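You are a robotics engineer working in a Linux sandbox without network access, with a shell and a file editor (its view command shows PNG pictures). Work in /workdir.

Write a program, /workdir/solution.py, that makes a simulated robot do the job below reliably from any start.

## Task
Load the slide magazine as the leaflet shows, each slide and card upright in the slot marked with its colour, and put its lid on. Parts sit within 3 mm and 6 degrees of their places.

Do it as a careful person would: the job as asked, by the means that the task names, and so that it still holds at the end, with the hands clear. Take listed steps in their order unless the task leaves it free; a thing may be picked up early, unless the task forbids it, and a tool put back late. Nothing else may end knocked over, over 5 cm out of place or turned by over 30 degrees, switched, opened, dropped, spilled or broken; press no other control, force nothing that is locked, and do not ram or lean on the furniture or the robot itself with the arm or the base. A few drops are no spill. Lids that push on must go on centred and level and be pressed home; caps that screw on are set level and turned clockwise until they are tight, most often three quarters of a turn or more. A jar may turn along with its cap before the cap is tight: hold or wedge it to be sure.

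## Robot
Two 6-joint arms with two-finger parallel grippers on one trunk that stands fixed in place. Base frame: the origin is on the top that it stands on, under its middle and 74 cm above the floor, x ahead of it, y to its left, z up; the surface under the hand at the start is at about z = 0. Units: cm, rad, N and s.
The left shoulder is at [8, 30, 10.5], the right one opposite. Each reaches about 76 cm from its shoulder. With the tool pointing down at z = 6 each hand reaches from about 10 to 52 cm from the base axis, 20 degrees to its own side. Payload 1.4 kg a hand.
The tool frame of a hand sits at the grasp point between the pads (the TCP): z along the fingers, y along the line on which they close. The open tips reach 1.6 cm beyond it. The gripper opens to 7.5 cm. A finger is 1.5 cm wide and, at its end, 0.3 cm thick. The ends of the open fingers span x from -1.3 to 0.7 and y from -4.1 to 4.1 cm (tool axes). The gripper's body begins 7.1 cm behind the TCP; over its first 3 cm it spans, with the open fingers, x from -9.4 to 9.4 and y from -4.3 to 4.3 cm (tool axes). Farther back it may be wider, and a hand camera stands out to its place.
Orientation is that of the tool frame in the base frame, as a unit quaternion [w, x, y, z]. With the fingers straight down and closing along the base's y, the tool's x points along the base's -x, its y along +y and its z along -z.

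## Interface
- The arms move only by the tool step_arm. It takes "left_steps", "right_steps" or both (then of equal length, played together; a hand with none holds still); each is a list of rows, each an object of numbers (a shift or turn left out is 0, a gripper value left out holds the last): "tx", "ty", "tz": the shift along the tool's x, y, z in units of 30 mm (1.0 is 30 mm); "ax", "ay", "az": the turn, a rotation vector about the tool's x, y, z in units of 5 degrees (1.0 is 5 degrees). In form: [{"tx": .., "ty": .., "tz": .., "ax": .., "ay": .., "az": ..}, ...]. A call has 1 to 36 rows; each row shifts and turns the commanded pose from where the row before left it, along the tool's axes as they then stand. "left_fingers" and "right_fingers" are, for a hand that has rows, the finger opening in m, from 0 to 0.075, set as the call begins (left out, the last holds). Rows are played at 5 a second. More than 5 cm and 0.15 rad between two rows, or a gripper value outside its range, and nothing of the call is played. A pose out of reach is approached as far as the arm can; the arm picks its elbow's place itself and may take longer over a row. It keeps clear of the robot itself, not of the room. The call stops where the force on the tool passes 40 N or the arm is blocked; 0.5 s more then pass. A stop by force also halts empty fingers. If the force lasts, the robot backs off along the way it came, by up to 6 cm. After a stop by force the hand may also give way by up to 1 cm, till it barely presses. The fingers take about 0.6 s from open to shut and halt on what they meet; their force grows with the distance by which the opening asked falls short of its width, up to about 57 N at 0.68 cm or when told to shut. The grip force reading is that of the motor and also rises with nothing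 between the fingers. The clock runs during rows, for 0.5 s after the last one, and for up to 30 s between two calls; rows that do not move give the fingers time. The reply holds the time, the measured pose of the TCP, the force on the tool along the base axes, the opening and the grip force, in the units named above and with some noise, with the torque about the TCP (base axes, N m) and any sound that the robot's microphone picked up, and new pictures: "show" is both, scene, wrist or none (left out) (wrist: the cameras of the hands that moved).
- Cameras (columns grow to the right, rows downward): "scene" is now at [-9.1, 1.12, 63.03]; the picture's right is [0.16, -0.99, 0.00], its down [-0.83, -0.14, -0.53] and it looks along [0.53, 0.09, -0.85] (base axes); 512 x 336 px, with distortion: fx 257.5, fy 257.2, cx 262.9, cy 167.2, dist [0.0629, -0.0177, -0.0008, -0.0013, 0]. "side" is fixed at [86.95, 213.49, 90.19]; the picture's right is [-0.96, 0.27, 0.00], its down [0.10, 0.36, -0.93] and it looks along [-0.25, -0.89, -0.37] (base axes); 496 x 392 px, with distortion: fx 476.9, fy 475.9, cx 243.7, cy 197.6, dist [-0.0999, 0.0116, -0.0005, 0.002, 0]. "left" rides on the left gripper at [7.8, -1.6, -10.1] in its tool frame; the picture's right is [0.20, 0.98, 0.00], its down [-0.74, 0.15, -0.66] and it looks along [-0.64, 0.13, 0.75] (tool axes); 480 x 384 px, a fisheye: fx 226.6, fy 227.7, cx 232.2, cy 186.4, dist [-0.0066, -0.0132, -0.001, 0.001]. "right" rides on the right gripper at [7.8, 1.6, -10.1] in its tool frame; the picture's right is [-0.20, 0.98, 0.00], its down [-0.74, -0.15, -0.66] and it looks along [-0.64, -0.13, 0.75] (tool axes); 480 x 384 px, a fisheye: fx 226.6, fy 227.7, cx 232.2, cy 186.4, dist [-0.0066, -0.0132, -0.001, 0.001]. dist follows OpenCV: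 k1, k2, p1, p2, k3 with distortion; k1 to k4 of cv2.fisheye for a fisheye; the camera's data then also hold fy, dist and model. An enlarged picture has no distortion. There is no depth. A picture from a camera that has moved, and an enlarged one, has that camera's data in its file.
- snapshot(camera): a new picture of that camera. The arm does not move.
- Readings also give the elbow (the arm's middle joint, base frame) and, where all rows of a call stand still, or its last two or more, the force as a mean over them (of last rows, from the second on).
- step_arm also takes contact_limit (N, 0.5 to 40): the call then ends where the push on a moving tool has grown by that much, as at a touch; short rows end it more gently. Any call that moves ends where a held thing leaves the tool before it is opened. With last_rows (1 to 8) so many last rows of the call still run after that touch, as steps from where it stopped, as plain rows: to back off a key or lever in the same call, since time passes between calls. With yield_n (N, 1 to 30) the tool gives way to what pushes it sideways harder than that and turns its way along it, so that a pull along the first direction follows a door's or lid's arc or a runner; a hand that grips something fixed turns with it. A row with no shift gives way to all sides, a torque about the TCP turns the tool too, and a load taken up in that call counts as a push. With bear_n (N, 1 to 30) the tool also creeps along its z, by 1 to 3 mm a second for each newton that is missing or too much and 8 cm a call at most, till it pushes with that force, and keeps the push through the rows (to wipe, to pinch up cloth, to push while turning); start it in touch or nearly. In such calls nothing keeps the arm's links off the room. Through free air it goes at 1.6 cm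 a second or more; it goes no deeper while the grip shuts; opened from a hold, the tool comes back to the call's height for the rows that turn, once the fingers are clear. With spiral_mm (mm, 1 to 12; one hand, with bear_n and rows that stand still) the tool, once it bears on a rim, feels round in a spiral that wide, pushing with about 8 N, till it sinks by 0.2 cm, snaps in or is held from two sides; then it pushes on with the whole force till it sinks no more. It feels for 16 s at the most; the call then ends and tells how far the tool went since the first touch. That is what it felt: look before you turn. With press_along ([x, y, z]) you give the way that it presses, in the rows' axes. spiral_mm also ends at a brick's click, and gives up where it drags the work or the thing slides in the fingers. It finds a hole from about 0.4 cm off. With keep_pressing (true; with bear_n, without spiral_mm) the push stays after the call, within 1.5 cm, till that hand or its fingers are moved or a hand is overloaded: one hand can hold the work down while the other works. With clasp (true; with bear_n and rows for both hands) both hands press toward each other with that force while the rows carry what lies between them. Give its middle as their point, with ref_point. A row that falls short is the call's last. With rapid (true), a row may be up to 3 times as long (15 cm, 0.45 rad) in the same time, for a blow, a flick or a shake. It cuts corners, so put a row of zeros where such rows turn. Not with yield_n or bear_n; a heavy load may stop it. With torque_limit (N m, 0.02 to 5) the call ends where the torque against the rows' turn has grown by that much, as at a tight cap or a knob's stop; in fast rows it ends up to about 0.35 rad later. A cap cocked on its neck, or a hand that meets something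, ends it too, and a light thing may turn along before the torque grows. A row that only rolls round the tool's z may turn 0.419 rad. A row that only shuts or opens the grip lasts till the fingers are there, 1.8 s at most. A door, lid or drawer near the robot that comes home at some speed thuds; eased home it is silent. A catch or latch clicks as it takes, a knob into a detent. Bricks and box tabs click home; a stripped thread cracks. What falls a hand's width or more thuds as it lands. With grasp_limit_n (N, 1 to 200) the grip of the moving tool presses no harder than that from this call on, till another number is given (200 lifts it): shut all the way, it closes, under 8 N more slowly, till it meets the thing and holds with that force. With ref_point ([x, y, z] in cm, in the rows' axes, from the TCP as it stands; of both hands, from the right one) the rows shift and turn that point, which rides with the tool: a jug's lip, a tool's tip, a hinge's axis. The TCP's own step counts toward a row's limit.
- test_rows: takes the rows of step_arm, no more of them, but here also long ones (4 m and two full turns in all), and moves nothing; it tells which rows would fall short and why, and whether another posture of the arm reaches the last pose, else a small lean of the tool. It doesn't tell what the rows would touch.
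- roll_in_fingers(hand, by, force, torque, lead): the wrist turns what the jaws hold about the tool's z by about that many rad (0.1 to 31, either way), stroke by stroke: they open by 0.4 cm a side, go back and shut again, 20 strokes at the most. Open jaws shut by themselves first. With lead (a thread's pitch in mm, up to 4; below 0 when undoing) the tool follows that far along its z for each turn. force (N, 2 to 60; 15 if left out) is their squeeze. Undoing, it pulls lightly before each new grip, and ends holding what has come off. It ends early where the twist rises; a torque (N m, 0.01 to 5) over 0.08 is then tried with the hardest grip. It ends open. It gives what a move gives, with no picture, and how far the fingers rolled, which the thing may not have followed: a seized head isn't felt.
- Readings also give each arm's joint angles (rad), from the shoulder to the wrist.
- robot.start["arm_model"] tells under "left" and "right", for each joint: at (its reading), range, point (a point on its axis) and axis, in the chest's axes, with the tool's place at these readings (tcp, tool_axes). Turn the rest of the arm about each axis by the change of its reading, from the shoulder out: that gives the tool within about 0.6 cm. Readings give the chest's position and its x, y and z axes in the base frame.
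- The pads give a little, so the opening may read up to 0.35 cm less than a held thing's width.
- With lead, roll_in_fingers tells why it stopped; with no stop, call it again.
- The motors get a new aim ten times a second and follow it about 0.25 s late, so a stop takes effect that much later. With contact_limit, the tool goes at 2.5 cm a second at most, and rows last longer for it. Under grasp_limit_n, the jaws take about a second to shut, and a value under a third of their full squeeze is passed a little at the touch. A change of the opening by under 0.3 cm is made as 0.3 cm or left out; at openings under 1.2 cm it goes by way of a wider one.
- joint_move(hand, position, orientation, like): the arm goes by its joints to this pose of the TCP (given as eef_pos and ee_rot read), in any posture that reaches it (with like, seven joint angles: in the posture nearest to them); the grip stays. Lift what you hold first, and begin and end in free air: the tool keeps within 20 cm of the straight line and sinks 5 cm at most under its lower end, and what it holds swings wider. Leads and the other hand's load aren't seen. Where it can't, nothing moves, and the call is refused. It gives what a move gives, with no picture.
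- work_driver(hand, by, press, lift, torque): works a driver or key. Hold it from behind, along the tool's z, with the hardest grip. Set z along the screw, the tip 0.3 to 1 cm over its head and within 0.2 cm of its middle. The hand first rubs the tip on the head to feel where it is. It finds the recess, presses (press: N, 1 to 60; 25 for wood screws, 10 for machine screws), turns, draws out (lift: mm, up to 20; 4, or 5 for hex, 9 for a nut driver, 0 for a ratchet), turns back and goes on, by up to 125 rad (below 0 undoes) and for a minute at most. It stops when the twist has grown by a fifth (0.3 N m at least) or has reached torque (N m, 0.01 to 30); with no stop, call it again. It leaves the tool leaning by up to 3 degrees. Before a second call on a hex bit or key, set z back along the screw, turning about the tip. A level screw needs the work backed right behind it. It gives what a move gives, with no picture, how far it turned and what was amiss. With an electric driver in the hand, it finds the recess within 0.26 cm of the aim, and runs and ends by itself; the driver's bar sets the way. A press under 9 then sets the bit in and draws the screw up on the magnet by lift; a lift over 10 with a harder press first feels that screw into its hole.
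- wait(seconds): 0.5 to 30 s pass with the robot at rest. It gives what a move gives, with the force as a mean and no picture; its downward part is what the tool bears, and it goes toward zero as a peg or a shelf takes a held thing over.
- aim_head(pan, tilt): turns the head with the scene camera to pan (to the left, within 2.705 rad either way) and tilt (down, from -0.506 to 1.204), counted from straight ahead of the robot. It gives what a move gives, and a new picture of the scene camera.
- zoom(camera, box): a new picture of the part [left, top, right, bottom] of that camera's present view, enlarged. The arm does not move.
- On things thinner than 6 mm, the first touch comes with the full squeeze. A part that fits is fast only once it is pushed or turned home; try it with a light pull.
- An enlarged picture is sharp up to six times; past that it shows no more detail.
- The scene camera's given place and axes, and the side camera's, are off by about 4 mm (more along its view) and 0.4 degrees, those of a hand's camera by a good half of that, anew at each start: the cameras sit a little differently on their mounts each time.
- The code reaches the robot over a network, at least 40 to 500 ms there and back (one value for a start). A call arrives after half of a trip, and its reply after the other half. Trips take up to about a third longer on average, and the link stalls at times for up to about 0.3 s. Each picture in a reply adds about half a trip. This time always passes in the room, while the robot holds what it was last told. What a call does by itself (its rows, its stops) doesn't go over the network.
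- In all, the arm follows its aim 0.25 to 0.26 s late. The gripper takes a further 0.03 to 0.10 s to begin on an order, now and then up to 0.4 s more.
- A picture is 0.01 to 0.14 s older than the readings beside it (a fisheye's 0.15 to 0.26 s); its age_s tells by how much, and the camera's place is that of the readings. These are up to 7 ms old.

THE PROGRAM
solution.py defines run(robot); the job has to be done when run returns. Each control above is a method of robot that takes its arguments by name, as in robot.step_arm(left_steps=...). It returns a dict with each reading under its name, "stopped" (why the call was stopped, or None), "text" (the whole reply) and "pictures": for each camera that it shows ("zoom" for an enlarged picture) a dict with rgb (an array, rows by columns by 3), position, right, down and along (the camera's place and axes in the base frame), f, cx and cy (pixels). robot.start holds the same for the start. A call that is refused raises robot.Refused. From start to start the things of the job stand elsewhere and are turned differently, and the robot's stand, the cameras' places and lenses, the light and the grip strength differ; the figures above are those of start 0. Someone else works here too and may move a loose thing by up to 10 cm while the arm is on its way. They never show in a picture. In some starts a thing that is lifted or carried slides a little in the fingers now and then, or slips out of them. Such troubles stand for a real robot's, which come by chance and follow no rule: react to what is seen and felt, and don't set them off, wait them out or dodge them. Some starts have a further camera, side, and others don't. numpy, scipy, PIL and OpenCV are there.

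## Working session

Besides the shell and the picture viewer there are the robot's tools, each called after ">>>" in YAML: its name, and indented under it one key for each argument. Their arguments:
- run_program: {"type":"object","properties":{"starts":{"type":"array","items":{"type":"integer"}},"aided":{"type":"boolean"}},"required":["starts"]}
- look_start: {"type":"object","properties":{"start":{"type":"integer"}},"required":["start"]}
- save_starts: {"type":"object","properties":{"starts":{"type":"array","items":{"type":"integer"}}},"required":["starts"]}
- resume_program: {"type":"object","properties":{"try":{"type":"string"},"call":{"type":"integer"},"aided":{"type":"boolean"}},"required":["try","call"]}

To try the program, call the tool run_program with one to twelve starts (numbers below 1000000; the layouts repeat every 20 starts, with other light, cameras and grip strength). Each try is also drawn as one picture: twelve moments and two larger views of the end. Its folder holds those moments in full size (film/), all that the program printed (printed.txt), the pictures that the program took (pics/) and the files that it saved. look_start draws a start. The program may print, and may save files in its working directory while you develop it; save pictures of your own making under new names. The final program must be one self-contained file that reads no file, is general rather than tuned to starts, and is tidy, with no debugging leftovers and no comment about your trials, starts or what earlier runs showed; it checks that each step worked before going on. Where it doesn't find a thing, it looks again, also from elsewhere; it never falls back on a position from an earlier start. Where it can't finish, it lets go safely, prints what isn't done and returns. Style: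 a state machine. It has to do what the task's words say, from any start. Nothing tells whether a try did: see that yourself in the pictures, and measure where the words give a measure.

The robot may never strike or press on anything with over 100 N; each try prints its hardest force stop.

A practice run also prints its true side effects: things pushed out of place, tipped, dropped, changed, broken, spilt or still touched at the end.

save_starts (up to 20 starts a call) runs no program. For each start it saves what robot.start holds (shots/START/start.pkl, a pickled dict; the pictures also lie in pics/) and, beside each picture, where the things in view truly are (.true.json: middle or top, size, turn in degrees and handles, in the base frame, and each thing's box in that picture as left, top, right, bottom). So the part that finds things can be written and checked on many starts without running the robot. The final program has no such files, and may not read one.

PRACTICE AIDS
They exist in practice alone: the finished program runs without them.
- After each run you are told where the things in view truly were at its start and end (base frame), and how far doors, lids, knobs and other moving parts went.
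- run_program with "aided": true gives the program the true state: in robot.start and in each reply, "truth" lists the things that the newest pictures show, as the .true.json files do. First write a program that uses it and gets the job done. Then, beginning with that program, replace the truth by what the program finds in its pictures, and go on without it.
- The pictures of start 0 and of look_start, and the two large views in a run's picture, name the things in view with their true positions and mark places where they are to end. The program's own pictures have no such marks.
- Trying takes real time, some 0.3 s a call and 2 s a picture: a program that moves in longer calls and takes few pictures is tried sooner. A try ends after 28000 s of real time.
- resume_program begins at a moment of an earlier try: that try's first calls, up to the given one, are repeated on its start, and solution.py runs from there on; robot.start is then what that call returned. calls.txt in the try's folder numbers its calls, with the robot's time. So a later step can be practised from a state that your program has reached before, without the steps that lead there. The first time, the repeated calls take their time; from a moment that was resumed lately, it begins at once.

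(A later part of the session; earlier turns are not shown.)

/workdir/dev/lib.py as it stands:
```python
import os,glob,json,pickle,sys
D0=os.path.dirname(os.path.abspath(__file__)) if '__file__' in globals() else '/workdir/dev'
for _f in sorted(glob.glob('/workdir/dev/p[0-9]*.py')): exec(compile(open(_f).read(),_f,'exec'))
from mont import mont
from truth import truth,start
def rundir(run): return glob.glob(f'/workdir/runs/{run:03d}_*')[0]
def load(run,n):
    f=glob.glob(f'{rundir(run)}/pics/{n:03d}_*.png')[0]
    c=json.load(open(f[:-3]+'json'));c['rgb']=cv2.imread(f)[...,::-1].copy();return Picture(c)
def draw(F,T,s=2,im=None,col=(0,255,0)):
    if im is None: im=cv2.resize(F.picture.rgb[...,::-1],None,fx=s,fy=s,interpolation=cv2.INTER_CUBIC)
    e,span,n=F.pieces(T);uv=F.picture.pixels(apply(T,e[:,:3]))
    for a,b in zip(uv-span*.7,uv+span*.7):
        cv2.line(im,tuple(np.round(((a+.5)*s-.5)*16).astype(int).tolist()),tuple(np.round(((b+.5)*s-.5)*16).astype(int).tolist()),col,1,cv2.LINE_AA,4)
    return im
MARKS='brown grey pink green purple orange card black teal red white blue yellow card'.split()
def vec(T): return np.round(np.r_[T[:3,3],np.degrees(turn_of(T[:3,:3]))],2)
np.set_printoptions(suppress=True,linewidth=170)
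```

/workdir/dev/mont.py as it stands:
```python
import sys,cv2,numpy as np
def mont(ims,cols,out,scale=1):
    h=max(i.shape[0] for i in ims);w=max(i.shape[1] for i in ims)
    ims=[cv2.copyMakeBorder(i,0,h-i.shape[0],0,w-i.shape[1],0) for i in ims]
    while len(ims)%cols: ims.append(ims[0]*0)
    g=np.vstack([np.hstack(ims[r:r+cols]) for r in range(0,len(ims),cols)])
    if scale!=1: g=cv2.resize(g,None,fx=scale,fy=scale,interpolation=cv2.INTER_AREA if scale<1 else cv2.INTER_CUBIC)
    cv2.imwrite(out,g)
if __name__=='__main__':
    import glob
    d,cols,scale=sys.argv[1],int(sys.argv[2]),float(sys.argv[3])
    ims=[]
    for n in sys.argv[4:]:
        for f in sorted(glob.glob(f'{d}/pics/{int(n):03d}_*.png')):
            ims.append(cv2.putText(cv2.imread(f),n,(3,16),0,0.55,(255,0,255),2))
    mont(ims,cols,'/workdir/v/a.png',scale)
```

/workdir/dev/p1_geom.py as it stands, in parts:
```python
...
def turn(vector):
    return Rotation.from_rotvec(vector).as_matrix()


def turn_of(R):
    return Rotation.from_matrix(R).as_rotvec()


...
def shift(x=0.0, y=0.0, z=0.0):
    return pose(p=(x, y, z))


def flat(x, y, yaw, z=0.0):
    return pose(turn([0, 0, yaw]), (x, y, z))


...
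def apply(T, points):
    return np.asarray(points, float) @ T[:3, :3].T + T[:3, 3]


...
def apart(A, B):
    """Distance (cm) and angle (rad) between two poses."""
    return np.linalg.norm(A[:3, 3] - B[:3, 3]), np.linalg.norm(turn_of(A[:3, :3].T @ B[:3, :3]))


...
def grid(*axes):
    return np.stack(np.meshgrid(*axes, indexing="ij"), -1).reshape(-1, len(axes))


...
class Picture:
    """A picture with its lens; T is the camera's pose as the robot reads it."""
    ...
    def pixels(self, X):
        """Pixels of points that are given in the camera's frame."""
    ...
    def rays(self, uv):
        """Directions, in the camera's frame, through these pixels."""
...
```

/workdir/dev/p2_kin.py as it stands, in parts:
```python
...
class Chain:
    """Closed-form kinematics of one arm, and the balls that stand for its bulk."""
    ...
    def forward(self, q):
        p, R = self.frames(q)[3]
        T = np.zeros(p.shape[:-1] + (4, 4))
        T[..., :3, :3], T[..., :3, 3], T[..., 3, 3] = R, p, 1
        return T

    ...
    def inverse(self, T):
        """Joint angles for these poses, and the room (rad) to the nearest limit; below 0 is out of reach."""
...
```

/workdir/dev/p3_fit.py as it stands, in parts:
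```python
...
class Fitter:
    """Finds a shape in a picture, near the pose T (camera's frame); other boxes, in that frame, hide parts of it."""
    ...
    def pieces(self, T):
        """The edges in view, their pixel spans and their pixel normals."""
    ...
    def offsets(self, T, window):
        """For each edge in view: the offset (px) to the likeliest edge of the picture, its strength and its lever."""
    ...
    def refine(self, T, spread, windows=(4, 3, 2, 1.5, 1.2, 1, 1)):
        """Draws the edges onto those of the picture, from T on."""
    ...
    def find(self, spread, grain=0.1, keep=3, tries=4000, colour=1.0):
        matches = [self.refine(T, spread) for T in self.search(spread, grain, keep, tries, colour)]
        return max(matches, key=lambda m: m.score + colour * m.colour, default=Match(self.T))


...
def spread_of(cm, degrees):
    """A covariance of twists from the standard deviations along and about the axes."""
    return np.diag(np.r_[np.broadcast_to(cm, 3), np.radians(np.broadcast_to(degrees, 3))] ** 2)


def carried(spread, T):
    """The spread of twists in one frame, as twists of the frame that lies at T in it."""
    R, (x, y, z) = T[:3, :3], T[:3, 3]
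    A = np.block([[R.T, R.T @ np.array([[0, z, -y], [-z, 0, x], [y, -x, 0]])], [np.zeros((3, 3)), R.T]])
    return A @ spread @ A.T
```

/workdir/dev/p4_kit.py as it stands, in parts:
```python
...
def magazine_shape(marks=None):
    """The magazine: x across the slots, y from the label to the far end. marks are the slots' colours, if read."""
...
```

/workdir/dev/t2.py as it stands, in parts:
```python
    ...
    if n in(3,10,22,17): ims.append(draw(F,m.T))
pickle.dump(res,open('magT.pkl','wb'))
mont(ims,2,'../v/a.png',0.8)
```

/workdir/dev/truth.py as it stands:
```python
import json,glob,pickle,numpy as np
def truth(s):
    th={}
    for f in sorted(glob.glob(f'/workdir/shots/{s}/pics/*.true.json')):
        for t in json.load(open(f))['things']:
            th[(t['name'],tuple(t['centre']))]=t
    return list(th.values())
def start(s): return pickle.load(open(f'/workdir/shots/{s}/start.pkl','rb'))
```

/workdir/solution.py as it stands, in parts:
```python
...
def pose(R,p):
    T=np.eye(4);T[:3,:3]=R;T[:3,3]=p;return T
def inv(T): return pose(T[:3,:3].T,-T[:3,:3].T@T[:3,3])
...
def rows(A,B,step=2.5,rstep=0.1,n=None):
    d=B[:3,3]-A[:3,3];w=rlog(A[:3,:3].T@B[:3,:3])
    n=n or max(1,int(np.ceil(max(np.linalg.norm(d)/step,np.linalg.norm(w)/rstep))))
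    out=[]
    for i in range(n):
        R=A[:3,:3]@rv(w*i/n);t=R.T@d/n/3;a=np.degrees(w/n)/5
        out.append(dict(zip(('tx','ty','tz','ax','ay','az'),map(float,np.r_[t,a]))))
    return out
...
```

View /workdir/v/a.png

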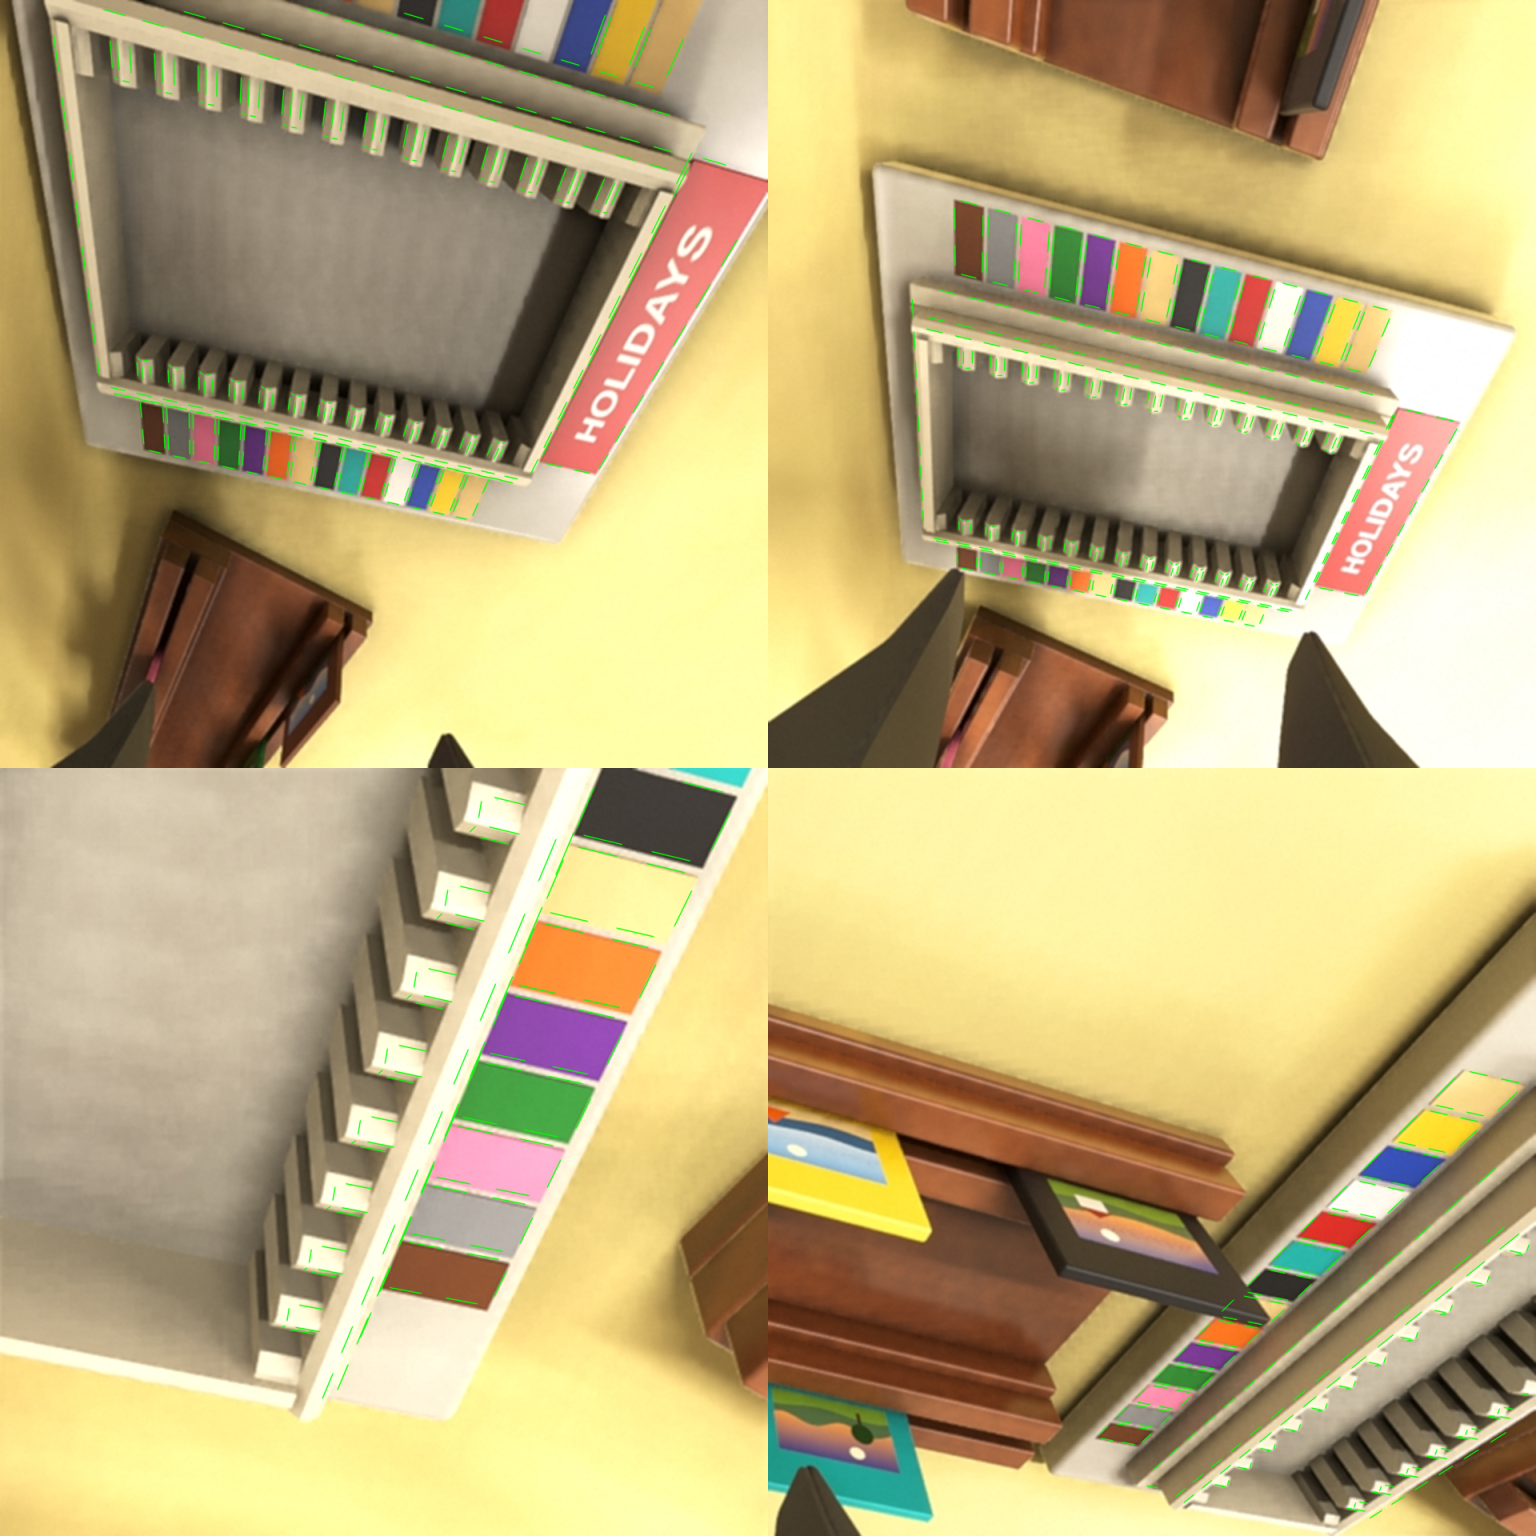

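```bash
cd /workdir/dev; cat > e3.py <<'E'
import pickle
def zoom_box(pic, X, margin):
    """fisheye box whose enlargement shows points X (camera frame)"""
    t=X[:,:2]/X[:,2:]
    lo,hi=t.min(0)-margin,t.max(0)+margin
    mid,half=(lo+hi)/2,(hi-lo).max()/2
    want=np.r_[mid-half,mid+half]
    aim=want.copy()
    for _ in range(8):
        m=(aim[:2]+aim[2:])/2
        e=pic.pixels(np.array([[aim[0],m[1],1],[m[0],aim[1],1],[aim[2],m[1],1],[m[0],aim[3],1]]))
        box=np.clip([e[0,0],e[1,1],e[2,0],e[3,1]],0,[pic.width,pic.height]*2)
        r=pic.rays(grid(box[::2],box[1::2]));r=r[:,:2]/np.maximum(r[:,2:],0.2)
        aim+=0.6*(want-np.r_[r.min(0),r.max(0)])
    return [int(round(v)) for v in box]
def run(robot):
    st=robot.start
    T={t['name']:t for t in st['truth']}
    t=T['slide magazine'];M=flat(*t['centre'][:2],np.radians(t['yaw']))
    h='left' if M[1,3]>0 else 'right'
    C=Chain(st,h);fish=Picture(st['pictures'][h])
    log=[];rng=np.random.default_rng(1)
    q=np.array(st[h+'_joint angles'])[JOINTS];T0=C.forward(q)
    quat=Rotation.from_matrix(T0[:3,:3]).as_quat()
    r=robot.joint_move(hand=h,position=T0[:3,3].tolist(),orientation=[float(quat[3]),*map(float,quat[:3])])
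    cmd=[q]
    def play(q1,still=0):
        q0=cmd[0];d,a=apart(C.forward(q0),C.forward(q1))
        n=max(1,int(np.ceil(max(d/2.5,a/0.1,np.abs(q1-q0).max()/0.1))))
        P=C.forward(np.linspace(q0,q1,n+1));rows=[]
        for A,B in zip(P,P[1:]):
            D=inv(A)@B
            rows.append(dict(zip(('tx','ty','tz','ax','ay','az'),map(float,np.r_[D[:3,3]/3,np.degrees(turn_of(D[:3,:3]))/5]))))
        t0=time.time()
        r=robot.step_arm(**{h+'_steps':rows+[{'tx':0}]*still});cmd[0]=q1
        log.append(dict(cmd=q1,rows=n+still,real=time.time()-t0,r={k:v for k,v in r.items() if k not in('pictures','truth')}))
        return r
    def shot():
        cam=C.forward(cmd[0])@C.camera
        box=zoom_box(fish,apply(inv(cam)@M,grid([-5,5],[-7,7],[1.5])),0.03)
        t0=time.time()
        z=robot.zoom(camera=h,box=box);log[-1]['pic']=z['pictures']['zoom'];log[-1]['pt']=time.time()-t0
    def sample():
        while 1:
            th=rng.uniform(0,50);F=np.eye(4) if rng.random()<.5 else HALF_TURN
            G=M@shift(rng.uniform(-1,1),rng.uniform(-4,6),rng.uniform(10.5,13)+th/30)@flat(0,0,rng.uniform(-.5,.5))@F@pose(turn([0,np.radians(th),0])@np.diag([1.,-1,-1]))
            q,room=C.inverse(G)
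            if room>0.1 and np.abs(q-cmd[0]).max()<2: return q
    play(C.inverse(shift(0,0,1.5)@T0)[0])
    for i in range(14):
        play(sample(),3);shot()
    for j in range(6):
        e=np.eye(6)[j]
        for d in (0.04,0.03,-0.04,-0.03):
            play(cmd[0]+d*e*(0.7 if j in(1,2) else 1),3);shot()
    pickle.dump((h,M,log),open('log.pkl','wb'))
E
cat p0*.py p1*.py p2*.py e3.py > ../solution.py
```

```text
(no output)
```

>>> run_program:
  starts: [0,7]
  aided: true

```text
start 0: the program ran to its end; ended at 82 s after 78 calls; force stops 0; side effects: none; picture: runs/005_start0/film.png
truly, at the start (base frame, cm): slide magazine middle [36.6, 18.8, 1.9], turned -133.0 degrees; index card middle [11.4, -4.8, 3.8], turned -136.0 degrees; yellow slide middle [23.0, 6.2, 3.3], turned -136.0 degrees; blue slide middle [17.2, 0.7, 3.3], turned -136.0 degrees; white slide middle [24.6, -1.3, 4.5], turned -136.0 degrees; red slide middle [65.6, 32.6, 4.5], turned -151.0 degrees; teal slide middle [30.4, 4.2, 4.5], turned -136.0 degrees; black slide middle [28.7, 11.8, 3.3], turned -136.0 degrees; index card middle [58.9, 36.5, 3.8], turned -151.0 degrees; orange slide middle [65.9, 40.3, 3.3], turned -151.0 degrees; purple slide middle [18.8, -6.8, 4.5], turned -136.0 degrees; green slide middle [51.9, 32.6, 3.3], turned -151.0 degrees; pink slide middle [51.6, 24.9, 4.5], turned -151.0 degrees; grey slide middle [58.6, 28.8, 4.5], turned -151.0 degrees; brown slide middle [44.9, 28.7, 3.3], turned -151.0 degrees; magazine lid middle [29.6, -13.2, 3.6], turned 132.0 degrees
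truly, at the end (base frame, cm): slide magazine middle [36.6, 18.8, 1.9], turned -133.0 degrees; index card middle [11.4, -4.8, 3.8], turned -136.0 degrees; yellow slide middle [23.0, 6.2, 3.3], turned -136.0 degrees; blue slide middle [17.2, 0.7, 3.3], turned -136.0 degrees; white slide middle [24.6, -1.3, 4.5], turned -136.0 degrees; red slide middle [65.6, 32.6, 4.5], turned -151.0 degrees; teal slide middle [30.4, 4.2, 4.5], turned -136.0 degrees; black slide middle [28.7, 11.8, 3.3], turned -136.0 degrees; index card middle [58.9, 36.5, 3.8], turned -151.0 degrees; orange slide middle [65.9, 40.3, 3.3], turned -151.0 degrees; purple slide middle [18.8, -6.8, 4.5], turned -136.0 degrees; green slide middle [51.9, 32.6, 3.3], turned -151.0 degrees; pink slide middle [51.6, 24.9, 4.5], turned -151.0 degrees; grey slide middle [58.6, 28.8, 4.5], turned -151.0 degrees; brown slide middle [44.9, 28.7, 3.3], turned -151.0 degrees; magazine lid middle [29.6, -13.2, 3.6], turned 132.0 degrees

start 7: the program ran to its end; ended at 92 s after 78 calls; force stops 0; side effects: none; picture: runs/005_start7/film.png
truly, at the start (base frame, cm): slide magazine middle [37.3, -20.7, 1.9], turned -48.0 degrees; index card middle [60.5, -48.9, 3.8], turned -38.0 degrees; yellow slide middle [47.9, -39.0, 3.3], turned -38.0 degrees; blue slide middle [54.2, -44.0, 3.3], turned -38.0 degrees; white slide middle [55.2, -36.3, 4.5], turned -38.0 degrees; red slide middle [13.4, 8.1, 4.5], turned -34.0 degrees; teal slide middle [48.9, -31.4, 4.5], turned -38.0 degrees; black slide middle [41.6, -34.1, 3.3], turned -38.0 degrees; index card middle [13.1, 0.4, 3.8], turned -34.0 degrees; orange slide middle [6.4, 4.8, 3.3], turned -34.0 degrees; purple slide middle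 [61.4, -41.3, 4.5], turned -38.0 degrees; green slide middle [19.7, -4.1, 3.3], turned -34.0 degrees; pink slide middle [26.7, -0.9, 4.5], turned -34.0 degrees; grey slide middle [20.1, 3.6, 4.5], turned -34.0 degrees; brown slide middle [26.4, -8.6, 3.3], turned -34.0 degrees; magazine lid middle [64.6, -32.1, 3.6], turned 47.0 degrees
truly, at the end (base frame, cm): slide magazine middle [37.3, -20.7, 1.9], turned -48.0 degrees; index card middle [60.5, -48.9, 3.8], turned -38.0 degrees; yellow slide middle [47.9, -39.0, 3.3], turned -38.0 degrees; blue slide middle [54.2, -44.0, 3.3], turned -38.0 degrees; white slide middle [55.2, -36.3, 4.5], turned -38.0 degrees; red slide middle [13.4, 8.1, 4.5], turned -34.0 degrees; teal slide middle [48.9, -31.4, 4.5], turned -38.0 degrees; black slide middle [41.6, -34.1, 3.3], turned -38.0 degrees; index card middle [13.1, 0.4, 3.8], turned -34.0 degrees; orange slide middle [6.4, 4.8, 3.3], turned -34.0 degrees; purple slide middle [61.4, -41.3, 4.5], turned -38.0 degrees; green slide middle [19.7, -4.1, 3.3], turned -34.0 degrees; pink slide middle [26.7, -0.9, 4.5], turned -34.0 degrees; grey slide middle [20.1, 3.6, 4.5], turned -34.0 degrees; brown slide middle [26.4, -8.6, 3.3], turned -34.0 degrees; magazine lid middle [64.6, -32.1, 3.6], turned 47.0 degrees
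```

```bash
cd /workdir/dev; cat > c1.py <<'E'
from lib import *
S=magazine_shape(MARKS);out=[]
for s in (0,7):
    h,M,log=pickle.load(open(f'../runs/005_start{s}/log.pkl','rb'))
    print(h,'real/call',np.mean([l['real'] for l in log]),'rows',np.mean([l['rows'] for l in log]),'pic',np.mean([l['pt'] for l in log[1:]]))
    for i,l in enumerate(log[1:]):
        p=Picture(l['pic']);T0=inv(p.T)@M;F=Fitter(p,S,T0)
        m=F.find(carried(spread_of(.6,2.5),shift(0,0,-8)))
        q=np.array(l['r'][h+'_joint angles'])[JOINTS]
        if i<16:print(i,round(p.f[0]),round(m.score,2),round(m.colour,2),round(m.count),vec(inv(T0)@m.T),np.round(l['cmd']-q,3),l['r'].get(h+'_mean force'),l['r'][h+'_wrist_torque'])
        out.append((s,h,M,l,m))
pickle.dump([(s,h,M,l,m.T,m.score) for s,h,M,l,m in out],open('cal.pkl','wb'))
E
python3 c1.py
cat > c2.py <<'E'
from lib import *
data=pickle.load(open('cal.pkl','rb'))
items=[(Picture(l['pic']),T) for s,h,M,l,T,sc in data[:14]+data[38:52]]
items+=[(load(*k),T) for k,T in pickle.load(open('magT.pkl','rb')).items()]
keys=[k for k in DIM if k not in('y0','w0','w1')]
def edges(v):
    DIM.update(zip(keys,v));return magazine_shape(MARKS)
v=np.array([DIM[k] for k in keys])
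for it,win in enumerate((2.5,2,1.5,1.2,1)):
    S=edges(v);E0=S.edges.copy();dE=[]
    for i in range(len(v)):
        w=v.copy();w[i]+=1e-4;dE.append((edges(w).edges[:,:3]-E0[:,:3])/1e-4)
    dE=np.array(dE);S=edges(v)
    S.edges=np.c_[E0,np.arange(len(E0))]
    H=np.eye(len(v))*10;b=np.zeros(len(v));new=[];sc=[]
    for p,T in items:
        F=Fitter(p,S,T);m=F.refine(T,spread_of(1,5),(win,win));T=m.T;new.append((p,T));sc.append(m.score)
        e,span,n=F.pieces(T);d,pw,wt,J=F.offsets(T,win)
        idx=e[:,13].astype(int)
        Jp=np.einsum('nj,knj->nk',J[:,:3],dE[:,idx])
        w=pw/(1+(d/win)**2)**2
        A=J.T@(J*w[:,None]);B=J.T@(Jp*w[:,None])
        H+=Jp.T@(Jp*w[:,None])-B.T@np.linalg.solve(A,B);b+=Jp.T@(w*d)-B.T@np.linalg.solve(A,J.T@(w*d))
    v=v+np.linalg.solve(H,b);items=new
    print(round(np.mean(sc),3),' '.join(f'{k}={x:.3f}' for k,x in zip(keys,v)))
S=edges(v)
ims=[draw(Fitter(p,S,T),T) for p,T in (items[32],items[35],items[1],items[2])]
mont(ims,2,'../v/a.png',0.75)
E
python3 c2.py
```

```text
left real/call 1.2125093325590477 rows 5.846153846153846 pic 0.8096542985815751
0 344 0.63 0.83 149 [ 0.16 -0.79 -0.55 -3.06 -1.6  -0.28] [ 0.009 -0.016  0.011 -0.009  0.022  0.013] [1.83, -1.37, 1.05] [-0.02, 0.09, -0.02]
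1 460 0.69 0.81 204 [ 0.42 -0.55 -0.04 -3.18 -1.69 -0.1 ] [-0.006  0.015 -0.019  0.009 -0.017  0.008] [-3.03, 1.08, -2.02] [0.03, -0.04, -0.01]
2 465 0.64 0.9 180 [ 0.21 -0.72 -0.1  -3.43 -1.64 -0.28] [ 0.005  0.016 -0.017  0.01   0.018  0.003] [-2.64, 2.4, -1.88] [-0.03, -0.01, -0.01]
3 549 0.68 0.82 204 [ 0.39 -0.8   0.32 -3.04 -1.65 -0.2 ] [-0.006  0.02  -0.021 -0.008 -0.016 -0.007] [-3.7, 1.29, -1.52] [0.06, 0.05, 0.02]
4 492 0.65 0.93 179 [ 0.37 -0.88  0.21 -3.03 -1.4  -0.35] [ 0.    -0.023  0.015 -0.014  0.014 -0.011] [3.56, -1.71, 1.4] [-0.06, 0.08, 0.01]
5 362 0.65 0.84 167 [ 0.02 -0.83 -0.58 -2.77 -0.12 -0.46] [ 0.006 -0.02   0.02  -0.022  0.022  0.008] [2.13, -1.03, 1.17] [-0.04, 0.07, -0.05]
6 356 0.66 0.86 166 [ 0.16 -0.87 -0.61 -3.12 -1.85  0.01] [-0.008 -0.008 -0.006  0.007 -0.016  0.005] [0.38, -0.34, -0.92] [0.01, -0.01, -0.01]
7 236 0.66 0.87 135 [-0.1  -0.76 -0.33 -3.16  0.04 -0.63] [ 0.006  0.018 -0.021  0.015  0.019  0.014] [-1.8, 2.63, -1.26] [-0.06, 0.0, 0.0]
8 382 0.65 0.86 159 [ 0.07 -0.79 -0.2  -2.75 -0.54 -0.37] [-0.004 -0.022 -0.015 -0.015 -0.014 -0.01 ] [-0.37, -0.43, -1.63] [0.03, -0.01, 0.03]
9 524 0.66 0.91 215 [ 0.57 -0.61  0.11 -2.95 -2.   -0.2 ] [-0.004  0.016 -0.019  0.01  -0.012 -0.01 ] [-3.47, 0.5, -1.56] [0.03, -0.06, 0.05]
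10 551 0.7 0.92 203 [ 0.4  -0.52  0.27 -3.57 -1.39 -0.34] [ 0.003  0.015 -0.014  0.008  0.013  0.011] [-3.45, 2.07, -1.75] [-0.04, 0.01, -0.03]
11 213 0.73 0.93 160 [ 0.09 -0.73 -0.03 -2.49  0.16 -0.79] [ 0.007 -0.025  0.019 -0.019  0.019 -0.012] [3.04, -1.89, 0.99] [-0.05, 0.01, -0.02]
12 385 0.62 0.92 154 [-0.16 -0.84 -0.16 -3.53 -0.98 -0.14] [ 0.005  0.017 -0.019  0.012  0.023  0.01 ] [-1.85, 2.93, -1.5] [-0.06, 0.06, -0.02]
13 548 0.65 0.9 213 [ 0.54 -0.58  0.17 -2.92 -1.88 -0.2 ] [-0.004 -0.022 -0.001 -0.011 -0.014 -0.009] [1.62, -1.08, -0.18] [0.07, 0.01, 0.04]
14 580 0.65 0.81 213 [ 0.63 -0.57  0.18 -2.89 -1.82 -0.48] [ 0.002 -0.018 -0.003 -0.009 -0.013 -0.007] [2.22, -0.51, 0.1] [0.05, 0.02, 0.0]
15 604 0.62 0.91 189 [ 0.6  -0.64  0.18 -2.96 -1.8  -0.4 ] [ 0.006 -0.018 -0.003 -0.009 -0.007 -0.006] [1.25, -0.26, 0.06] [0.07, -0.05, 0.02]
right real/call 1.331225994305733 rows 6.051282051282051 pic 0.8940261790626928
0 349 0.58 0.93 152 [-0.37  0.35 -0.09  0.46  1.91 -1.13] [ 0.006 -0.014  0.013 -0.013  0.012  0.007] [2.16, 1.03, 0.98] [-0.01, 0.1, 0.04]
1 571 0.63 0.93 207 [-0.25  0.04  0.18  0.39  2.41 -2.55] [-0.005  0.015 -0.019  0.009 -0.008 -0.007] [-3.02, 0.24, -1.56] [-0.04, -0.04, -0.05]
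2 472 0.66 0.88 215 [-0.54  0.07  0.21 -0.16  2.38 -2.53] [ 0.002  0.018 -0.01  -0.015  0.01   0.011] [-3.38, -1.2, -1.41] [0.0, 0.01, 0.01]
3 481 0.63 0.94 203 [-0.52  0.13  0.16 -0.21  2.42 -2.65] [ 0.005  0.02  -0.022  0.012  0.01   0.013] [-3.64, -1.65, -1.71] [0.04, 0.0, 0.02]
4 326 0.57 0.92 137 [-0.17 -0.06 -0.08  0.37  1.02 -2.69] [ 0.009 -0.018  0.015  0.01   0.019  0.016] [2.72, 1.19, 1.03] [0.06, 0.02, -0.02]
5 553 0.64 0.81 203 [-0.39  0.05  0.19 -0.2   2.6  -2.85] [-0.006  0.016 -0.017 -0.007 -0.009 -0.009] [-3.32, -0.62, -1.58] [-0.05, 0.0, -0.05]
6 317 0.57 0.94 143 [-0.24 -0.   -0.01  0.55  1.38 -2.55] [ 0.004 -0.025  0.019  0.005  0.015  0.006] [2.49, 1.78, 0.71] [0.04, 0.01, 0.01]
7 434 0.58 0.8 152 [-0.15  0.02 -0.13 -0.34  3.19 -2.95] [-0.005 -0.02   0.014 -0.013 -0.014 -0.014] [1.99, 2.04, 1.18] [-0.05, -0.03, -0.02]
8 196 0.62 0.95 161 [-0.39  0.31 -0.15  0.87  1.15 -1.37] [ 0.006 -0.021  0.019 -0.019  0.014 -0.015] [2.32, 1.43, 1.01] [0.04, 0.06, -0.01]
9 443 0.59 0.94 156 [-0.16 -0.19 -0.05  0.17  1.15 -2.78] [-0.006  0.013 -0.012  0.003 -0.011  0.011] [-2.76, -1.73, -1.47] [-0.03, 0.0, 0.03]
10 498 0.6 0.9 179 [-0.29 -0.05  0.04  0.13  1.21 -2.72] [-0.005  0.014 -0.019  0.005 -0.013 -0.016] [-2.99, -1.69, -1.34] [-0.02, -0.05, -0.05]
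11 423 0.58 0.94 178 [-0.22  0.12  0.02  0.58  1.02 -2.06] [-0.01  -0.017  0.016 -0.019 -0.016 -0.015] [2.16, 1.85, 0.98] [-0.04, 0.03, -0.03]
12 518 0.64 0.85 212 [-0.26  0.07  0.17  0.03  2.51 -2.82] [-0.007  0.015 -0.021  0.01  -0.007  0.009] [-3.12, -0.85, -1.82] [-0.05, -0.03, 0.01]
13 520 0.59 0.84 180 [-0.38  0.04  0.01 -0.11  2.13 -2.78] [ 0.005  0.016 -0.028  0.018  0.012  0.008] [-2.49, -1.46, -1.94] [0.05, -0.02, 0.02]
14 551 0.59 0.85 181 [-0.44 -0.    0.05  0.16  1.42 -2.59] [ 0.008  0.015 -0.021  0.013  0.012  0.008] [-2.74, -1.94, -1.51] [0.04, 0.01, 0.01]
15 575 0.61 0.86 181 [-0.46 -0.06 -0.01  0.05  1.68 -2.66] [ 0.008  0.015 -0.019  0.011  0.012  0.008] [-2.98, -2.06, -1.94] [0.04, -0.02, 0.05]
0.65 xi=3.602 xo=5.108 w=0.350 lx=3.008 l0=-6.014 l1=-7.908 gx=3.385 g0=-5.631 g1=7.170 gz=2.429 wx=2.975 wz=3.511 rx=2.785 rz=3.651 tx=2.068 tz=3.573 tw=0.203 tb=3.356
0.757 xi=3.584 xo=5.095 w=0.351 lx=3.002 l0=-6.004 l1=-7.912 gx=3.384 g0=-5.631 g1=7.179 gz=2.442 wx=2.959 wz=3.537 rx=2.782 rz=3.656 tx=2.047 tz=3.580 tw=0.217 tb=3.340
0.781 xi=3.577 xo=5.088 w=0.351 lx=2.997 l0=-5.998 l1=-7.911 gx=3.381 g0=-5.627 g1=7.181 gz=2.450 wx=2.954 wz=3.545 rx=2.784 rz=3.664 tx=2.040 tz=3.595 tw=0.220 tb=3.330
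0.783 xi=3.574 xo=5.084 w=0.351 lx=2.994 l0=-5.994 l1=-7.910 gx=3.379 g0=-5.624 g1=7.182 gz=2.453 wx=2.952 wz=3.549 rx=2.788 rz=3.676 tx=2.037 tz=3.607 tw=0.221 tb=3.324
0.783 xi=3.573 xo=5.083 w=0.351 lx=2.993 l0=-5.993 l1=-7.908 gx=3.379 g0=-5.622 g1=7.183 gz=2.455 wx=2.952 wz=3.551 rx=2.792 rz=3.684 tx=2.037 tz=3.614 tw=0.221 tb=3.320
```

View /workdir/v/a.png

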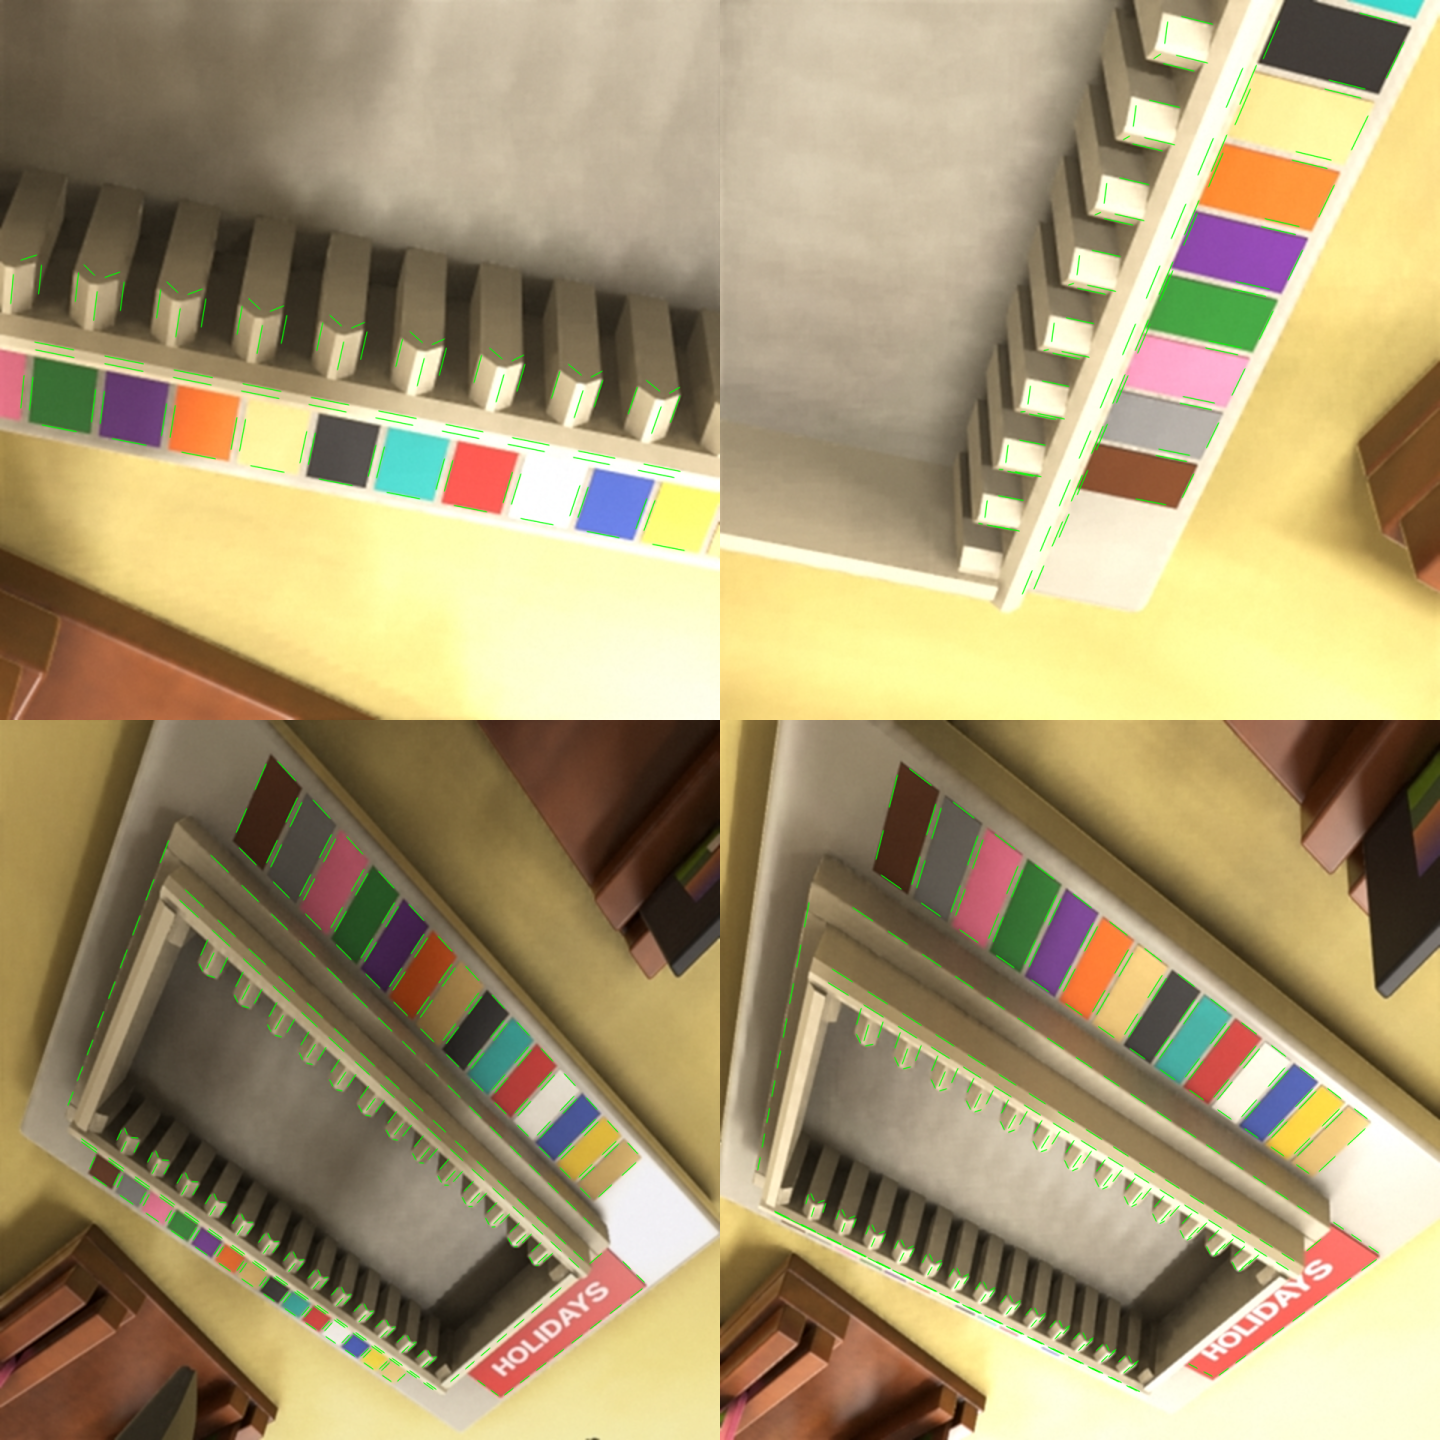

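```bash
cd /workdir/dev; sed -i 's/^DIM=.*/DIM=dict(xi=3.58,xo=5.08,w=0.35,lx=3.0,l0=-6.0,l1=-7.9,gx=3.38,g0=-5.62,g1=7.18,gz=2.5,wx=2.96,wz=3.6,rx=2.78,rz=3.8,tx=2.05,tz=3.72,w0=-5.19,w1=6.77,tw=0.21,tb=3.5,y0=FIRST_SLOT)/' p4_kit.py; sed -i 's/for p,T in items:$/for p,T in items:\n        win=win0*max(1,p.f[0]\/np.linalg.norm(T[:3,3])\/30)/; s/for it,win in enumerate((2.5,2,1.5,1.2,1))/for it,win0 in enumerate((2.5,2,2,1.5,1.5,1.2,1,1))/; s/^ims=.*/ims=[draw(Fitter(p,S,T),T) for p,T in (items[32],items[35])]/' c2.py; python3 c2.py
```

```text
0.708 xi=3.572 xo=5.081 w=0.351 lx=2.993 l0=-5.997 l1=-7.902 gx=3.374 g0=-5.625 g1=7.181 gz=2.461 wx=2.953 wz=3.560 rx=2.772 rz=3.790 tx=2.048 tz=3.687 tw=0.218 tb=3.354
0.782 xi=3.566 xo=5.076 w=0.351 lx=2.989 l0=-5.996 l1=-7.902 gx=3.368 g0=-5.625 g1=7.182 gz=2.449 wx=2.945 wz=3.552 rx=2.762 rz=3.795 tx=2.037 tz=3.657 tw=0.220 tb=3.316
0.79 xi=3.566 xo=5.076 w=0.351 lx=2.989 l0=-5.996 l1=-7.903 gx=3.368 g0=-5.625 g1=7.183 gz=2.448 wx=2.945 wz=3.550 rx=2.758 rz=3.800 tx=2.034 tz=3.644 tw=0.221 tb=3.307
0.794 xi=3.568 xo=5.079 w=0.351 lx=2.990 l0=-5.996 l1=-7.905 gx=3.371 g0=-5.625 g1=7.184 gz=2.449 wx=2.946 wz=3.548 rx=2.756 rz=3.803 tx=2.033 tz=3.638 tw=0.221 tb=3.303
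0.795 xi=3.569 xo=5.080 w=0.351 lx=2.991 l0=-5.996 l1=-7.906 gx=3.372 g0=-5.625 g1=7.185 gz=2.449 wx=2.947 wz=3.548 rx=2.754 rz=3.805 tx=2.033 tz=3.634 tw=0.220 tb=3.301
0.795 xi=3.570 xo=5.081 w=0.351 lx=2.992 l0=-5.995 l1=-7.907 gx=3.374 g0=-5.624 g1=7.185 gz=2.450 wx=2.948 wz=3.547 rx=2.752 rz=3.807 tx=2.034 tz=3.632 tw=0.220 tb=3.302
0.795 xi=3.572 xo=5.083 w=0.351 lx=2.992 l0=-5.995 l1=-7.908 gx=3.375 g0=-5.624 g1=7.185 gz=2.451 wx=2.949 wz=3.548 rx=2.750 rz=3.808 tx=2.034 tz=3.630 tw=0.220 tb=3.303
0.796 xi=3.572 xo=5.083 w=0.351 lx=2.993 l0=-5.995 l1=-7.908 gx=3.376 g0=-5.623 g1=7.185 gz=2.452 wx=2.950 wz=3.548 rx=2.749 rz=3.809 tx=2.034 tz=3.628 tw=0.220 tb=3.303
```

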